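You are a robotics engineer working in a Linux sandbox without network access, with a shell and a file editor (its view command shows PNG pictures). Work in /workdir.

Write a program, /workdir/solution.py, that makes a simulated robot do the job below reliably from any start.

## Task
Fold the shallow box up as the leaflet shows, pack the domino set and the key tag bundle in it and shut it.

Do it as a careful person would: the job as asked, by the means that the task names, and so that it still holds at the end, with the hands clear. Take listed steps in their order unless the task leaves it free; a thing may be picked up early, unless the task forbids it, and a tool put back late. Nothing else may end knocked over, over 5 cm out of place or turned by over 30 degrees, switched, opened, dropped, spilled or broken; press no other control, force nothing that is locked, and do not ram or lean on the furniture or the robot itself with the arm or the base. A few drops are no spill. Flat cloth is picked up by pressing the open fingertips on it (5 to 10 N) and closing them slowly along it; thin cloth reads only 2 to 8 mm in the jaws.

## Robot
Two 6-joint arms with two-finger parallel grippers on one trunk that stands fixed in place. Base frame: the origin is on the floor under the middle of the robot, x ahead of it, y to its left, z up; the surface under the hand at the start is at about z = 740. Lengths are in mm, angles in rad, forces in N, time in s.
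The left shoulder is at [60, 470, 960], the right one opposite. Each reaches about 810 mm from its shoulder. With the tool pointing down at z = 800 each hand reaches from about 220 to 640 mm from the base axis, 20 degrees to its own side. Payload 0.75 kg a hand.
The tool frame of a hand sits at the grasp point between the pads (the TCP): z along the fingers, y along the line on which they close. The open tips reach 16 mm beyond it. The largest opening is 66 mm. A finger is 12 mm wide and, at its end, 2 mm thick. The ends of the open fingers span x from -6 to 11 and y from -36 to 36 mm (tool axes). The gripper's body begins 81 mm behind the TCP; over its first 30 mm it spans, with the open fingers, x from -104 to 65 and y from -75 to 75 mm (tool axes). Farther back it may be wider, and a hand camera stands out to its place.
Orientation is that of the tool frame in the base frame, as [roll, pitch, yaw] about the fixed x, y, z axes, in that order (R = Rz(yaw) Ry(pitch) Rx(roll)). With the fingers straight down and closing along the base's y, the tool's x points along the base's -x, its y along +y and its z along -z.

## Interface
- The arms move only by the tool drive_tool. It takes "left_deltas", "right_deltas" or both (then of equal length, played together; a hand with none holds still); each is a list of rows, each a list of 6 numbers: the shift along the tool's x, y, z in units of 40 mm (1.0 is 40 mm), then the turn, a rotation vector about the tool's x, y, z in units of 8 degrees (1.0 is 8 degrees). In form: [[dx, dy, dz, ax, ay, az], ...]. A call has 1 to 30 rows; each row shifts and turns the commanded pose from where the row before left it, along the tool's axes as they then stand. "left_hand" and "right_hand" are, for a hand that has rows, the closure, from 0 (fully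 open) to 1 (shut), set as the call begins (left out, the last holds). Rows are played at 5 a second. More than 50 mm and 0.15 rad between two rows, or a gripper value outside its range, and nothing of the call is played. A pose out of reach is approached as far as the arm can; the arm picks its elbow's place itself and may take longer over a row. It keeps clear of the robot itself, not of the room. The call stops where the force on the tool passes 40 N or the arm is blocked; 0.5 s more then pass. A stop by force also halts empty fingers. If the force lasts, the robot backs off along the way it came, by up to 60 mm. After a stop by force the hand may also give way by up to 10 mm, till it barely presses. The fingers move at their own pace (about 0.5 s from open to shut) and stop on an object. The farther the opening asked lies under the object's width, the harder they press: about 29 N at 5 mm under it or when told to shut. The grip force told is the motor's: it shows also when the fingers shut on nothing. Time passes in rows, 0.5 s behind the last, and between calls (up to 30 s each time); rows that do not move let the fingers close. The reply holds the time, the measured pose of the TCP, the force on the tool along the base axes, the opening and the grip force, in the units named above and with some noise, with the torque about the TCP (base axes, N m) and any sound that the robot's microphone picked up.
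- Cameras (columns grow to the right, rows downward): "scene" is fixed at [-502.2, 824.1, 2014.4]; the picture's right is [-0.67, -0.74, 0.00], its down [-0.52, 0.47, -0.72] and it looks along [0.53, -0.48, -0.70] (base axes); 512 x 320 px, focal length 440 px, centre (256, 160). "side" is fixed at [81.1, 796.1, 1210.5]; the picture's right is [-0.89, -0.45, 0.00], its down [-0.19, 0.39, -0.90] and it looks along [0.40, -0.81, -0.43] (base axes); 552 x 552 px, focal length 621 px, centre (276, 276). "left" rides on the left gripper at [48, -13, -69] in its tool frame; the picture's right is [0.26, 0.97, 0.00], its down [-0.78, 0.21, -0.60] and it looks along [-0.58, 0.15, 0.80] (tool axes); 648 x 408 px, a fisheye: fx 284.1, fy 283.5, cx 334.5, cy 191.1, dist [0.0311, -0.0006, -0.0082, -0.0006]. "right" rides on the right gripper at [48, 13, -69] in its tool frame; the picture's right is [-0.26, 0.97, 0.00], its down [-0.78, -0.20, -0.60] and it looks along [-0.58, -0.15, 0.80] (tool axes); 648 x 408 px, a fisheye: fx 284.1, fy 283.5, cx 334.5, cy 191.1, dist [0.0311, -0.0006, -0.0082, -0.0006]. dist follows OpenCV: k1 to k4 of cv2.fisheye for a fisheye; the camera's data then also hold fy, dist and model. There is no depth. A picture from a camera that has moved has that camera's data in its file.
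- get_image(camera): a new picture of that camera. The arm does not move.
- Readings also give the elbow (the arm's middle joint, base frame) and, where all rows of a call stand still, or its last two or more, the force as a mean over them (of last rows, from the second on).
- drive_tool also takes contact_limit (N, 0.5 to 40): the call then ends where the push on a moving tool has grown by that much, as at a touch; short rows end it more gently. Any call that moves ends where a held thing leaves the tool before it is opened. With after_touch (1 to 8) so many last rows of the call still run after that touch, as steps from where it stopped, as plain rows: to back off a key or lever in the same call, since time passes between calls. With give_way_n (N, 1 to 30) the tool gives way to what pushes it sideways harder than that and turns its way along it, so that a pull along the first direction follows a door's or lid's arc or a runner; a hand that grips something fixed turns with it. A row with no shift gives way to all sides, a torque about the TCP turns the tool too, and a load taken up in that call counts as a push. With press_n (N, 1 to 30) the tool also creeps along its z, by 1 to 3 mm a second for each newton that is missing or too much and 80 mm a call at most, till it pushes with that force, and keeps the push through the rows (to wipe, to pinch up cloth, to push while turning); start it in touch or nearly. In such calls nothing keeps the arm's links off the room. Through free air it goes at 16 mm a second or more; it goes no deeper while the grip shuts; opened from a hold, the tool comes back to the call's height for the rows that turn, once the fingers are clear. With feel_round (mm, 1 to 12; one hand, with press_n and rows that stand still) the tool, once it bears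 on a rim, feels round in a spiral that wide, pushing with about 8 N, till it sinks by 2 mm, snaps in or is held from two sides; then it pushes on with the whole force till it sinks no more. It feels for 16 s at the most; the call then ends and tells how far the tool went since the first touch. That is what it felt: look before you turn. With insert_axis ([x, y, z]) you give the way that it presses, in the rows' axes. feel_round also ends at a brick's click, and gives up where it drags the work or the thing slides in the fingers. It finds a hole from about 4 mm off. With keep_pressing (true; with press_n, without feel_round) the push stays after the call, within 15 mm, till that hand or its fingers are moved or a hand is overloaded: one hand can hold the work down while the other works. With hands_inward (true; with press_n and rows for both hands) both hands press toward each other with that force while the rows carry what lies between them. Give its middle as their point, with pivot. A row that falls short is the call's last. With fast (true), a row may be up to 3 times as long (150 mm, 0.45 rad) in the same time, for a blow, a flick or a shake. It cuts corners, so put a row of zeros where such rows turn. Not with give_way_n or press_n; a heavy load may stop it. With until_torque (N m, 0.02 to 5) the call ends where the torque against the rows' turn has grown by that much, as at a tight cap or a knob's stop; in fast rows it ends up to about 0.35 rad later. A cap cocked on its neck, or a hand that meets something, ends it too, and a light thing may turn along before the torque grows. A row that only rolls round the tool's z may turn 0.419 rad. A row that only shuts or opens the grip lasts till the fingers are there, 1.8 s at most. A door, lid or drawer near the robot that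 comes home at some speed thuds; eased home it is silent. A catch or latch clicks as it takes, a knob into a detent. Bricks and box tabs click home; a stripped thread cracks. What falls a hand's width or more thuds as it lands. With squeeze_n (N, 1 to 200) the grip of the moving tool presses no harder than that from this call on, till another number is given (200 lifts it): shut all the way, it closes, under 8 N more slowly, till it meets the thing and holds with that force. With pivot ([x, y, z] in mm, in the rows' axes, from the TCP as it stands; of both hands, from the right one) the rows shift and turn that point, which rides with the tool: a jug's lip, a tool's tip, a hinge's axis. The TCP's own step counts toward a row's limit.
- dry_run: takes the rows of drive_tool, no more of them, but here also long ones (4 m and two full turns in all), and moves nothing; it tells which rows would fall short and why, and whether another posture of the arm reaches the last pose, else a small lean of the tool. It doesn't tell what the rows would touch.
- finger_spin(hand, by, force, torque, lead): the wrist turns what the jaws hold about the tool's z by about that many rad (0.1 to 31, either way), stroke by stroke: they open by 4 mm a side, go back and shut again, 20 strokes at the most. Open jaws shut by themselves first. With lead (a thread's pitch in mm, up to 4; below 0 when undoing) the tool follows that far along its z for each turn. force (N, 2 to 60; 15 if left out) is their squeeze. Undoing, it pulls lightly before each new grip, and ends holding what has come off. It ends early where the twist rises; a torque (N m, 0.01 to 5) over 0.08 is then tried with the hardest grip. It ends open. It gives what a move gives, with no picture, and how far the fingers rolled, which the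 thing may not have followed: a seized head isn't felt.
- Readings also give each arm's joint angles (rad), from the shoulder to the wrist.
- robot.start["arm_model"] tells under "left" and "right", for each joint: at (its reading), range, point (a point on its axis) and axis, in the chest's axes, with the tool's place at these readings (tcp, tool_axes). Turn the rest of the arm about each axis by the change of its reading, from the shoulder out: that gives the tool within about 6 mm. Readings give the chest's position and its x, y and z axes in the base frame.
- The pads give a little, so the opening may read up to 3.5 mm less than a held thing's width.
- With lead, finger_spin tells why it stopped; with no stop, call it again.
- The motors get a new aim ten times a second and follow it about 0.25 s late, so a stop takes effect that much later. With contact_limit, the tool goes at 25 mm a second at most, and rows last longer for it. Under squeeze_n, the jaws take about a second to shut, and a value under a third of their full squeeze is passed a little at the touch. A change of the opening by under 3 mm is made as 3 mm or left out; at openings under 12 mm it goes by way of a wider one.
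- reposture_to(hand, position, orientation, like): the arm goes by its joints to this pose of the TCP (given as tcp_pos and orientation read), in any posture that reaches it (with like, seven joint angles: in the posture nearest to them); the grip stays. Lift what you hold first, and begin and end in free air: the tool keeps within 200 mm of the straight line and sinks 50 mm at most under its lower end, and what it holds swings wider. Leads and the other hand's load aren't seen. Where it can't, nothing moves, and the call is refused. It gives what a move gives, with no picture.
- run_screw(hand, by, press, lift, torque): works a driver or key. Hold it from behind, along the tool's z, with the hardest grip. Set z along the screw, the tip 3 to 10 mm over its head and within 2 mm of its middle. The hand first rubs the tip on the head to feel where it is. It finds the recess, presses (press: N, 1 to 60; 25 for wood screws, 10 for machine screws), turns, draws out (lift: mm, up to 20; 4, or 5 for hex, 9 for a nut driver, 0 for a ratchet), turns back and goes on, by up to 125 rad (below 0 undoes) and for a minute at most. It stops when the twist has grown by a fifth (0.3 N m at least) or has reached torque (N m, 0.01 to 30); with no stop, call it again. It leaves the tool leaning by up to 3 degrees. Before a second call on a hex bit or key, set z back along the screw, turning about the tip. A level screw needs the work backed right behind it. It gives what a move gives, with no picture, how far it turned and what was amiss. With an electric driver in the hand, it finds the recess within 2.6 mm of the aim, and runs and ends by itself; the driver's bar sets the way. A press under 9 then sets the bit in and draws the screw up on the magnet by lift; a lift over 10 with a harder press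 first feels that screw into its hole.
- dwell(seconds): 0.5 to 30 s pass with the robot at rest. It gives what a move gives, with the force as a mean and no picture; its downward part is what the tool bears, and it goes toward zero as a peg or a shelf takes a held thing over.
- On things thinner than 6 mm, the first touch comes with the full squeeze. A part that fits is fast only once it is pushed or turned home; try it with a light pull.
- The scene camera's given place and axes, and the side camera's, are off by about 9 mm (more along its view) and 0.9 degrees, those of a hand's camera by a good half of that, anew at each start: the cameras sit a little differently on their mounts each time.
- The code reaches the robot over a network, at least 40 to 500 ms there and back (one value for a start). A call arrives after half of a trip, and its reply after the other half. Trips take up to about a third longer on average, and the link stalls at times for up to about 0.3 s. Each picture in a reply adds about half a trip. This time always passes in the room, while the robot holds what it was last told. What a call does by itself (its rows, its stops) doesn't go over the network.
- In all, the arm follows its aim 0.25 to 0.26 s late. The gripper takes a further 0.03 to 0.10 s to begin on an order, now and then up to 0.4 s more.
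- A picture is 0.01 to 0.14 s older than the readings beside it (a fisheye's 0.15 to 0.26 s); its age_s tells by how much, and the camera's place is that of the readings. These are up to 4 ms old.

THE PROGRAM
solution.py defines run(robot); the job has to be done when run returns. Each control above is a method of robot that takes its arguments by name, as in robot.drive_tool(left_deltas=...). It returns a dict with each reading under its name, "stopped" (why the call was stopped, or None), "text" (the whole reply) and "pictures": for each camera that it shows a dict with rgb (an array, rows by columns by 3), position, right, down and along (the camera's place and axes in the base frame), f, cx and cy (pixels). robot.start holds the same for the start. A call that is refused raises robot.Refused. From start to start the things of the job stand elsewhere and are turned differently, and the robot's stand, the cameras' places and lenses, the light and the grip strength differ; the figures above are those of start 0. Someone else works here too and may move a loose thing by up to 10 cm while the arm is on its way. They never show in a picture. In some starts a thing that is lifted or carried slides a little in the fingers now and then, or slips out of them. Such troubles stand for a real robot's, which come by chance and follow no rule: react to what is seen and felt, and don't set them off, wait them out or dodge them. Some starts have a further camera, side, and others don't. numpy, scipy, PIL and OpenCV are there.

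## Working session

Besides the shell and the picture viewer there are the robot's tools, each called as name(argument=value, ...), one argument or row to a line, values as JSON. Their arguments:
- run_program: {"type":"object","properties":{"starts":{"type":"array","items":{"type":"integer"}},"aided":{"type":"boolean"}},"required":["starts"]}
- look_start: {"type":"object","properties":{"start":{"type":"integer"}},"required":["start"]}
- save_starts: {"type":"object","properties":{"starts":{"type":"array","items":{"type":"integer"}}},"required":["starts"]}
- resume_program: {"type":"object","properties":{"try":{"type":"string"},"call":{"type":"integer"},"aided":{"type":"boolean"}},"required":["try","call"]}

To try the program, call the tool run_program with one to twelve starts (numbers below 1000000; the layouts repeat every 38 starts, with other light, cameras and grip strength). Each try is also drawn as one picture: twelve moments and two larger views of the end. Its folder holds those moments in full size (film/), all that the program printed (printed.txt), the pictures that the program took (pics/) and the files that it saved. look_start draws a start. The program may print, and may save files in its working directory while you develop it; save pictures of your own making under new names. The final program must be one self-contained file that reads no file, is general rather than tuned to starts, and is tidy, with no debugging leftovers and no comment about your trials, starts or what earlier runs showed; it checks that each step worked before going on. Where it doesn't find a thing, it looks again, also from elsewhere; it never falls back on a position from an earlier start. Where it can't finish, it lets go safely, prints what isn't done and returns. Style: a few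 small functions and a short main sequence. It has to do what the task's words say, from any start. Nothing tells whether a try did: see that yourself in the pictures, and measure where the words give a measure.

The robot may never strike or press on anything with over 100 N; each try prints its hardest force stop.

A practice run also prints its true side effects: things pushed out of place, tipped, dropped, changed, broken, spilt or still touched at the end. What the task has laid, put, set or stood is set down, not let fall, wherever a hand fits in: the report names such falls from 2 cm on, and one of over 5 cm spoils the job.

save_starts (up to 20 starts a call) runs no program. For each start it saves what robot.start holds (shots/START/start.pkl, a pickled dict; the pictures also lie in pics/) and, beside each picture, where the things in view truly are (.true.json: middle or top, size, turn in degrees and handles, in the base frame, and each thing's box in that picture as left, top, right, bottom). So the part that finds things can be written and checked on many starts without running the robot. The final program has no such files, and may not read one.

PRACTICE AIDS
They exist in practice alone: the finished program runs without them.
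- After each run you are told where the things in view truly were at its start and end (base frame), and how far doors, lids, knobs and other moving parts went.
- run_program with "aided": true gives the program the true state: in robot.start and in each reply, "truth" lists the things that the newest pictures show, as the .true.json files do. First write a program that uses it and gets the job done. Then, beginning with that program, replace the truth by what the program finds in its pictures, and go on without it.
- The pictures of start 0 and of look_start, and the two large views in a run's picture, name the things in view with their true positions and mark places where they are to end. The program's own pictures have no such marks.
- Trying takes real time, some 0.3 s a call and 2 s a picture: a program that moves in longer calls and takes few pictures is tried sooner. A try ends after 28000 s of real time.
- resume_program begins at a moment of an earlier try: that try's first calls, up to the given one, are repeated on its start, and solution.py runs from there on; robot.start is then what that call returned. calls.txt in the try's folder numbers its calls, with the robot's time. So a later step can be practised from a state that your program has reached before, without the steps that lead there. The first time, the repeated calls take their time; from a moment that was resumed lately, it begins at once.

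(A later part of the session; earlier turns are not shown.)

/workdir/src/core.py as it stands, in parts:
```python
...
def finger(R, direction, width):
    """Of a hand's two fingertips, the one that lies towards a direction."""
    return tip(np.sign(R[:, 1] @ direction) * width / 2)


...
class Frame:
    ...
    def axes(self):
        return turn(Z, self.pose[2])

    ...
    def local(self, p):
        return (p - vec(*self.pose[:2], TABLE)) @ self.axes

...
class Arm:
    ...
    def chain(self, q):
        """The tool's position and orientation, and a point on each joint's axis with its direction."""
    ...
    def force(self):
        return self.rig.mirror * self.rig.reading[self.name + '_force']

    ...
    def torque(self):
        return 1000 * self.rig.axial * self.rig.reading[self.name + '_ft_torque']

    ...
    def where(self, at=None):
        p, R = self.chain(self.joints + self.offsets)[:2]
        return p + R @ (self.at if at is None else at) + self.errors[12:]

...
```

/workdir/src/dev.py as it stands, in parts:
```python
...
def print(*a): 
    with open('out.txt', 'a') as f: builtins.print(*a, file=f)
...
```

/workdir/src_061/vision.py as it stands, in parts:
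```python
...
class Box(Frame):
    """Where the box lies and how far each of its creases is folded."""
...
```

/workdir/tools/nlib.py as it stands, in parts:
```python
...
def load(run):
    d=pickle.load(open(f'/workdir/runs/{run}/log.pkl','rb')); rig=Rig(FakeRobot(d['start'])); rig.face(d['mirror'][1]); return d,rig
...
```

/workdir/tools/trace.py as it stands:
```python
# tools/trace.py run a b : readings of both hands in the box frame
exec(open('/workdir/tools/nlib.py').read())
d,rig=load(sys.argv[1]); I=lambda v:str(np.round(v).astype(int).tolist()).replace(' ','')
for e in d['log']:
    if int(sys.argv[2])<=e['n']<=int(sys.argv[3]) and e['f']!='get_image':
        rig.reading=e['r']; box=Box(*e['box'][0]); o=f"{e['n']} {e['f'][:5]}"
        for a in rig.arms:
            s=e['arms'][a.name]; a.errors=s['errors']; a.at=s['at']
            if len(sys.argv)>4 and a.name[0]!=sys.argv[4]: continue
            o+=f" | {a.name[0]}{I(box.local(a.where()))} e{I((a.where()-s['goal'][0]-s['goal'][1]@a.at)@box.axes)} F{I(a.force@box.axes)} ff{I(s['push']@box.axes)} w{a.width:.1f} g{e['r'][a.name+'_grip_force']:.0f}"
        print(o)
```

```bash
cd /workdir && cat > tools/lean.py <<'E'
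exec(open('/workdir/tools/nlib.py').read())
d,rig=load(sys.argv[1]); arm=[a for a in rig.arms if a.name[0]==sys.argv[2]][0]
for a,b,s in eval(sys.argv[3]):
  o=[]
  for e in d['log']:
    if a<=e['n']<=b and e['f']=='drive_tool':
        rig.reading=e['r']; st=e['arms'][arm.name]; arm.errors=st['errors']; box=Box(*e['box'][0]); R=arm.chain(arm.joints+arm.offsets)[1]; out=box.axes@s
        i,u=(box.local(arm.where(finger(R,k*out,arm.width))) for k in (-1,1))
        o.append(f"{u[2]-i[2]:.1f}/{i[2]:.1f}/{arm.torque@np.cross(out,Z)/-arm.force[2]:.0f}")
  print(a,*o)
E
python tools/lean.py 065_start1 r "[(157,166,U),(181,190,U),(205,217,-U),(258,268,-V)]"; python tools/lean.py 065_start1 l "[(367,378,U),(393,404,U),(446,457,-U),(523,534,V)]";python tools/lean.py 065_start7 l "[(415,425,U),(440,452,-U)]"
```

```text
157 -5.5/7.2/-40 -5.5/7.2/-38 -4.9/6.8/-34 -4.5/5.4/-37 -4.1/5.4/-31 -3.7/4.9/-30 -3.2/4.7/24 -2.1/4.4/28 6.3/4.9/40 17.9/5.8/22
181 -5.5/6.3/-29 -5.5/6.3/-31 -5.3/6.5/-34 -4.7/6.7/-33 -4.0/5.4/-34 -3.4/5.5/-33 -3.3/4.7/30 -2.0/5.1/29 6.5/5.4/35 23.0/5.8/31
205 -5.6/8.5/-37 -5.7/8.6/-33 -5.2/8.0/-33 -4.5/7.3/-34 -4.3/7.1/-30 -3.8/6.9/-31 -3.3/6.5/-32 -2.6/5.5/-31 -2.5/5.8/-31 -2.1/5.0/34 -1.0/5.1/34 5.9/5.2/35 22.6/6.1/29
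258 -5.7/6.7/-37 -5.7/6.7/-36 -5.4/6.9/-31 -4.8/6.2/-28 -4.5/5.3/-30 -3.8/5.4/-30 -3.2/4.4/-22 -2.8/3.7/34 -1.8/4.2/29 5.8/5.0/28 21.3/4.9/25
367 -5.5/5.9/-27 -5.5/5.1/-33 -5.0/5.8/-26 -4.8/4.9/-32 -4.3/4.0/-29 -3.9/3.9/-22 -3.5/4.3/-25 -2.8/2.4/-19 -2.3/2.4/33 -1.5/2.7/38 5.7/3.3/35 14.1/3.1/18
393 -5.5/6.1/-29 -5.4/5.7/-31 -5.1/5.3/-26 -4.8/5.0/-30 -4.4/3.9/-30 -3.9/3.6/-28 -3.3/3.2/-27 -2.9/3.0/-26 -2.4/2.7/33 -1.7/2.6/29 5.7/2.4/35 13.8/3.5/19
446 -5.5/4.9/-29 -5.6/5.0/-35 -5.2/5.1/-29 -4.8/4.0/-30 -4.4/4.3/-25 -4.1/3.7/-25 -3.3/2.8/-30 -3.0/2.8/-24 -2.9/2.7/18 -1.5/2.0/21 4.8/2.6/29 14.5/3.1/16
523 -5.3/5.3/-31 -5.6/5.1/-28 -5.0/4.6/-26 -4.7/4.3/-26 -4.1/3.8/-27 -3.9/3.8/-26 -3.2/2.8/-28 -3.1/2.5/-28 -2.8/2.7/27 -1.4/2.4/24 4.8/2.9/24 16.5/3.4/14
415 -5.8/5.6/-25 -5.9/5.1/-33 -5.4/4.1/-28 -4.8/4.0/-30 -4.2/3.0/-28 -3.8/2.5/-29 -3.6/2.1/-27 -3.1/2.4/11 -2.1/2.4/36 5.4/2.6/36 20.3/3.1/24
440 -5.3/5.8/-29 -5.6/6.3/-27 -5.2/5.9/-25 -4.9/5.4/-24 -4.4/5.2/-29 -3.9/4.1/-27 -3.6/4.3/-26 -3.0/3.6/-28 -2.5/3.1/-26 -2.4/3.0/13 -0.9/3.0/24 4.8/3.0/27 14.5/2.9/16
```

```bash
cd /workdir && python tools/trace.py 065_start1 291 299 r | cut -c11-; python tools/trace.py 065_start7 312 322 r | cut -c11-; python tools/trace.py 065_start7 181 189 r | cut -c11-; python tools/trace.py 065_start12 76 83 r
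```

```text
| r[0,-130,5] e[0,1,1] F[-3,-1,28] ff[0,0,-24] w54.9 g12
| r[-1,-129,5] e[0,-1,0] F[1,-3,21] ff[0,3,-24] w54.7 g6
| r[-1,-128,5] e[-1,1,0] F[2,-5,22] ff[0,3,-24] w53.6 g6
| r[-1,-129,3] e[-1,0,-1] F[6,-5,23] ff[0,3,-24] w49.6 g5
| r[-5,-127,4] e[-5,1,0] F[-2,0,10] ff[0,0,-12] w50.2 g10
| r[-5,-126,4] e[-5,2,0] F[-2,0,6] ff[0,0,-12] w50.4 g4
| r[-5,-128,5] e[0,-2,-1] F[0,-2,0] ff[0,0,0] w40.3 g1
| r[-7,-124,74] e[-2,2,0] F[2,1,-2] ff[0,0,0] w63.8 g0
| r[-69,-58,3] e[1,0,0] F[-1,-4,29] ff[0,0,-24] w60.2 g9
| r[-66,-58,3] e[-1,0,-1] F[-4,2,20] ff[3,0,-24] w59.6 g8
| r[-65,-59,3] e[0,-1,-1] F[-5,2,22] ff[3,0,-24] w57.8 g7
| r[-65,-60,2] e[1,-2,-1] F[-4,5,22] ff[3,0,-24] w53.5 g7
| r[-66,-63,2] e[0,-4,-1] F[-1,0,2] ff[0,0,-12] w46.8 g2
| r[-66,-62,2] e[0,-4,-1] F[-2,1,2] ff[0,0,-12] w46.6 g2
| r[-66,-62,2] e[0,-4,-1] F[0,0,6] ff[0,0,-12] w46.5 g2
| r[-67,-62,1] e[-1,-4,-2] F[0,-1,6] ff[0,0,-12] w45.9 g5
| r[-67,-61,3] e[0,1,1] F[0,1,2] ff[0,0,0] w42.6 g4
| r[-67,-62,68] e[0,0,-3] F[1,3,-1] ff[0,0,0] w65.9 g0
| r[70,-57,4] e[1,1,7] F[0,-1,22] ff[0,0,-24] w56.6 g10
| r[69,-57,4] e[1,-1,7] F[1,-3,26] ff[-3,0,-24] w56.3 g9
| r[64,-58,1] e[-5,-1,4] F[-3,-5,27] ff[-3,0,-24] w44.9 g0
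| r[64,-57,-1] e[-4,-1,1] F[3,0,24] ff[-3,0,-24] w42.6 g0
| r[65,-57,2] e[-4,0,4] F[-8,-6,21] ff[0,0,-12] w46.1 g0
| r[65,-55,1] e[-4,1,3] F[-6,-4,17] ff[0,0,-12] w37.2 g0
| r[66,-55,3] e[1,1,1] F[2,2,-2] ff[0,0,0] w37.2 g0
| r[63,-57,71] e[-1,-2,0] F[0,-1,-1] ff[0,0,0] w65.9 g0
77 repos | r[358,197,98] e[1,1,8] F[-2,4,0] ff[0,0,0] w65.9 g0
78 drive | r[358,196,98] e[1,1,8] F[-2,3,1] ff[0,0,0] w65.9 g0
79 drive | r[358,197,31] e[1,1,1] F[0,0,2] ff[0,0,0] w65.9 g0
80 drive | r[362,192,28] e[5,-3,16] F[-3,7,17] ff[0,0,0] w65.8 g0
81 drive | r[362,188,29] e[5,-8,17] F[-1,3,15] ff[0,0,0] w0.0 g25
83 drive | r[357,197,99] e[0,1,-1] F[-1,0,-2] ff[0,0,0] w0.0 g25
```

```bash
cd /workdir; ls; wc -l src/*
```

```text
dev
pics
runs
shots
solution.py
src
src_061
start0
tools
v
  299 src/core.py
   84 src/dev.py
    1 src/exp.py
  122 src/look.py
  220 src/main.py
  314 src/skills.py
  264 src/vision.py
 1304 total
```

```bash
cd /workdir; cat src/core.py
```

```text
"""Fold a mailer box up from its flat blank, pack two things in it and shut it.

Lengths are in mm, angles in degrees (joints in rad), forces in N. The box's frame has u across it, v towards
the lid and z up from the table. All is planned with the lid on the robot's left; where it lies on the right,
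the world is mirrored and the hands swap roles.
"""
from collections import namedtuple

import cv2
import numpy as np
from scipy.spatial.transform import Rotation

TABLE = 740.0
U, V, Z = np.eye(3)


class Failed(Exception):
    """A step did not work."""


# ---------------------------------------------------------------- geometry

def vec(*values):
    return np.array(values, float)


def turn(axis, degrees=1.0):
    return cv2.Rodrigues(np.radians(degrees) * np.asarray(axis, float))[0]


def rotvec(R):
    return Rotation.from_matrix(R).as_rotvec()


def unit(v):
    return v / np.maximum(np.linalg.norm(v, axis=-1, keepdims=True), 1e-9)


def tool(yaw=0, tilt=0, towards=0):
    """Fingers down, closing along v turned by yaw, then tilted to point towards a heading."""
    return turn(turn(Z, towards) @ -V, tilt) @ turn(Z, yaw) @ np.diag([-1.0, 1.0, -1.0])


def tip(y=0.0):
    """A fingertip in tool axes, y from the middle of the jaws."""
    return vec(2.5, y, 16)


def finger(R, direction, width):
    """Of a hand's two fingertips, the one that lies towards a direction."""
    return tip(np.sign(R[:, 1] @ direction) * width / 2)


# The point `at` of the tool goes to p with orientation R and pushes with F. None keeps the last R or at.
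Way = namedtuple('Way', 'p R at F')


class Frame:
    """A place on the table."""

    def __init__(self, x=0.0, y=0.0, yaw=0.0):
        self.pose = vec(x, y, yaw)

    @property
    def axes(self):
        return turn(Z, self.pose[2])

    def world(self, p):
        return np.asarray(p, float) @ self.axes.T + [*self.pose[:2], TABLE]

    def local(self, p):
        return (p - vec(*self.pose[:2], TABLE)) @ self.axes

    def way(self, p, R=None, at=None, F=(0, 0, 0)):
        return Way(self.world(p), None if R is None else self.axes @ R, at, self.axes @ F)


# ---------------------------------------------------------------- arms

UPPER_ARM, FOREARM, HAND, ELBOW_BEND = 305.9, 300.0, 199.8, 0.1974
LOWEST, HIGHEST = vec(-3.05, -1.81, 0.035, -3.05, -1.83, -3.05), vec(3.05, 1.22, 3.1, 3.05, 2.19, 3.05)
STIFFNESS = vec(46, 300, 280, 25, 200, 15) * 1000      # N mm per rad
FRICTION = vec(2.6, 12.8, 6.5, 3.5, 3.8, 2) / 1000     # rad that a joint trails its command
FLANGE = np.array([[0, 0, 1.0], [0, 1, 0], [-1, 0, 0]])
OPEN = 66


def spin(axis, rad):
    return cv2.Rodrigues(rad * axis)[0]


class Arm:
    """One arm. It plans in true joint angles and makes up for their offsets, sag, friction and give."""

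    def __init__(self, rig, side):
        self.rig, self.side = rig, side
        self.name = 'left' if side * rig.mirror[1] > 0 else 'right'
        self.shoulder = vec(60, 470 * side, 960)
        self.errors = np.zeros(15)      # joint offsets, the camera's shift and turn on its mount, the shoulder's shift
        start, M = rig.robot.start, rig.mirror
        R, camera = Rotation.from_euler('xyz', start[self.name + '_orientation']).as_matrix(), start['pictures'][self.name]
        self.mount = (M * ((np.array(camera['position']) - start[self.name + '_tcp_pos']) @ R),
                      M[:, None] * (R.T @ np.array([camera['right'], camera['down'], camera['along']]).T))
        self.at = tip()
        self.resync()

    def chain(self, q):
        """The tool's position and orientation, and a point on each joint's axis with its direction."""
        s, R = -self.side, spin(Z, -self.side * q[0])
        elbow = self.shoulder + R @ spin(V, q[1] + ELBOW_BEND) @ Z * UPPER_ARM
        fore = R @ spin(V, q[1] + q[2] - np.pi / 2) @ spin(U, s * q[3])
        wrist, hand = elbow + fore[:, 0] * FOREARM, fore @ spin(V, q[4]) @ spin(U, s * q[5])
        axes = [s * Z, R[:, 1], R[:, 1], s * fore[:, 0], fore[:, 1], s * hand[:, 0]]
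        points = [self.shoulder, self.shoulder, elbow, wrist, wrist, wrist]
        return wrist + hand[:, 0] * HAND, hand @ FLANGE, np.array(points), np.array(axes)

    def solve(self, p, R):
        """The joint angles for a tool pose, or None."""
        s, w = -self.side, p - R[:, 2] * HAND - self.shoulder - self.errors[12:]
        d = np.linalg.norm(w)
        if not 150 < d < UPPER_ARM + FOREARM - 2:
            return None
        q0 = s * np.arctan2(w[1], w[0])
        q1 = np.arccos(w[2] / d) - np.arccos((UPPER_ARM ** 2 + d * d - FOREARM ** 2) / (2 * UPPER_ARM * d)) - ELBOW_BEND
        q2 = np.arccos((d * d - UPPER_ARM ** 2 - FOREARM ** 2) / (2 * UPPER_ARM * FOREARM)) + ELBOW_BEND
        M = (spin(Z, s * q0) @ spin(V, q1 + q2 - np.pi / 2)).T @ R @ FLANGE.T
        q = vec(q0, q1, q2, s * np.arctan2(M[1, 0], -M[2, 0]), np.arccos(np.clip(M[0, 0], -1, 1)),
                s * np.arctan2(M[0, 1], M[0, 2]))
        return q if np.all((LOWEST < q - self.offsets) & (q - self.offsets < HIGHEST)) else None

    def sag(self, q):
        """What the command must exceed the joint angles by to carry the arm's weight."""
        _, R, points, axes = self.chain(q)
        masses = [(0.75, points[3] + R[:, 2] * 90), (0.7, points[2:4].mean(0)), (0.8, points[1:3].mean(0))]
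        shoulder, elbow = (sum(m * np.cross(p - points[j], Z) @ axes[j] for m, p in masses[:4 - j]) for j in (1, 2))
        return vec(0, 31.4 * shoulder, 21.6 * elbow, 0, 0, 0) / 1e6

    @property
    def other(self):
        return self.rig.arms[self.side < 0]

    @property
    def offsets(self):
        return np.radians(self.errors[:6])

    @property
    def joints(self):
        return np.delete(self.rig.reading[self.name + '_joint angles'], 2)

    @property
    def width(self):
        return self.rig.reading[self.name + '_width']

    @property
    def force(self):
        return self.rig.mirror * self.rig.reading[self.name + '_force']

    @property
    def torque(self):
        return 1000 * self.rig.axial * self.rig.reading[self.name + '_ft_torque']

    def target(self, at=None):
        return self.goal[0] + self.goal[1] @ (self.at if at is None else at)

    def where(self, at=None):
        p, R = self.chain(self.joints + self.offsets)[:2]
        return p + R @ (self.at if at is None else at) + self.errors[12:]

    def camera(self, joints):
        p, R = self.chain(joints + self.offsets)[:2]
        return p + R @ (self.mount[0] + self.errors[6:9]) + self.errors[12:], R @ turn(self.errors[9:12]) @ self.mount[1]

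    def resync(self, q=None):
        """Plan on from the joint angles q, else from where the arm stands."""
        self.aim = self.joints + self.offsets if q is None else q
        p, R = self.chain(self.aim)[:2]
        self.goal, self.push, self.slack = (p + self.errors[12:], R), np.zeros(3), np.zeros(6)
        self.sent = self.chain(self.aim - self.offsets + self.sag(self.aim))[:2]

    def reaches(self, way):
        p = way.p - way.R @ way.at
        return all(self.solve(p + margin * unit(p - self.shoulder), way.R) is not None for margin in (0, 12))

    def jump(self, way):
        """Go through free air by the joints."""
        q, M = self.solve(way.p - way.R @ way.at, way.R), self.rig.mirror
        if q is None:
            raise Failed(f'the {self.name} hand cannot reach {way.p.round()}')
        self.at = way.at
        self.resync(q)
        angles = Rotation.from_matrix(M[:, None] * self.sent[1] * M).as_euler('xyz')
        stop = self.rig.call('reposture_to', hand=self.name, position=(M * self.sent[0]).tolist(),
                             orientation=angles.tolist(), like=np.insert(q - self.offsets, 2, 0).tolist())
        if stop:
            raise Failed(stop)

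    def command(self, point, R, push):
        """The pose to send so that the tool's point comes there and pushes that hard."""
        q = self.solve(point - R @ self.at, R)
        if q is None or abs(q - self.aim).max() > 0.8:
            self.resync()
            raise Failed(f'the {self.name} hand cannot reach {point.round()}')
        _, _, points, axes = self.chain(q)
        aim = q + np.cross(axes, point - points) @ push / STIFFNESS
        self.slack, self.aim = np.clip(self.slack + (aim - self.aim) / 0.002, -1, 1), aim
        return self.chain(aim - self.offsets + self.sag(q) + self.slack * FRICTION)[:2]

    def go(self, *ways, grip=None, squeeze=None, step=30, swing=6, hold=0):
        """Go straight from way to way, by at most step mm and swing degrees a row, then rest for hold rows."""
        poses = []
        for way in ways:
            (p, R), self.at = self.goal, self.at if way.at is None else way.at
            start, twist = p + R @ self.at, np.zeros(3) if way.R is None else rotvec(R.T @ way.R)
            n = int(max(np.linalg.norm(way.p - start) / step, np.degrees(np.linalg.norm(twist)) / swing) * 0.999) + 1
            poses += [self.command(start + f * (way.p - start), R @ spin(twist, f), self.push + f * (way.F - self.push))
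                      for f in np.arange(1, n + 1) / n]
            R = R @ spin(twist, 1)
            self.goal, self.push = (way.p - R @ self.at, R), way.F
        options = {} if grip is None else {self.name + '_hand': float(np.clip(1 - grip / OPEN, 0, 1))}
        if squeeze:
            options['squeeze_n'] = squeeze
        poses = poses or [self.sent]
        self.play(poses + poses[-1:] * hold, options)

    def play(self, poses, options):
        """Send poses as rows. Card that slips off the fingers stops a call; then both arms take up their aims again."""
        while poses:
            rows, done, M, A = [], [], self.rig.mirror, self.rig.axial
            for (p0, R0), (p1, R1) in zip([self.sent] + poses, poses):
                shift, twist = (p1 - p0) @ R0, rotvec(R0.T @ R1)
                n = int(max(np.linalg.norm(shift) / 48, np.linalg.norm(twist) / 0.145)) + 1
                if len(rows) + n > 30:
                    break
                rows += [[*M * (shift @ spin(twist, i / n)) / 40 / n, *A * np.degrees(twist) / 8 / n] for i in range(n)]
                done.append(len(rows))
            stop = self.rig.call('drive_tool', **{self.name + '_deltas': np.array(rows).tolist()}, **options)
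            if not stop:
                self.sent, poses = poses[len(done) - 1], poses[len(done):]
                continue
            if 'left the tool' not in stop:
                raise Failed(stop)
            other = self.other
            aim, poses = other.sent, poses[np.searchsorted(done, int(stop.split()[3])):]
            for arm in (self, other):
                arm.sent = arm.chain(arm.joints + arm.sag(arm.aim))[:2]
            other.play([aim], {})

    def bear(self, F):
        """Push with F from where the fingertip has come to rest, so that no error of place adds to the force."""
        self.go(Way(self.where(), None, None, F), hold=1)

    def press(self, way, force):
        """Come down on a way's point and bear on it."""
        self.go(way._replace(p=way.p + 8 * Z))
        self.go(way, way._replace(F=-0.7 * force * Z), step=4, hold=1)
        self.bear(-force * Z)

    def rise(self, height):
        """Ease off and go straight up to a height over the table."""
        p = self.target()
        if p[2] < TABLE + height - 1 or self.push.any():
            self.go(*(Way(vec(*p[:2], z), None, None, np.zeros(3)) for z in (p[2], max(p[2], TABLE + height))))

    def hover(self, way, grip, height=90):
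        """Go over a way's point through free air, and set the jaws there."""
        self.rise(min(height, 110))
        self.jump(Way(vec(*way.p[:2], TABLE + height), way.R, way.at, np.zeros(3)))
        self.go(grip=grip, squeeze=200)


class Rig:
    """The robot, seen as it is or in a mirror. One arm works at the box's front and one at its back."""

    def __init__(self, robot):
        self.robot, self.reading, self.clicks = robot, robot.start, 0
        self.edge, self.views = 380, []      # x of the table's front edge, and the pictures that map the table
        self.things = {}                     # where the things to be packed were last seen
        self.face(1)

    def face(self, sign):
        self.mirror, self.axial = vec(1, sign, 1), vec(sign, 1, sign)
        self.front, self.back = self.arms = Arm(self, -1), Arm(self, 1)

    def over_table(self, points):
        """Which points lie over the part of the table that is worked on."""
        return (points[..., 0] > self.edge + 4) & (points[..., 0] < 610) & (abs(points[..., 1]) < 480)

    def call(self, control, **arguments):
        try:
            self.reading = getattr(self.robot, control)(**arguments)
        except self.robot.Refused as refusal:
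            return f'refused: {refusal}'
        self.clicks += sum(line.count('click') for line in self.reading['text'].split('\n') if line.startswith('heard'))
        return self.reading['stopped']

    def wait(self, seconds):
        self.call('dwell', seconds=seconds)
```

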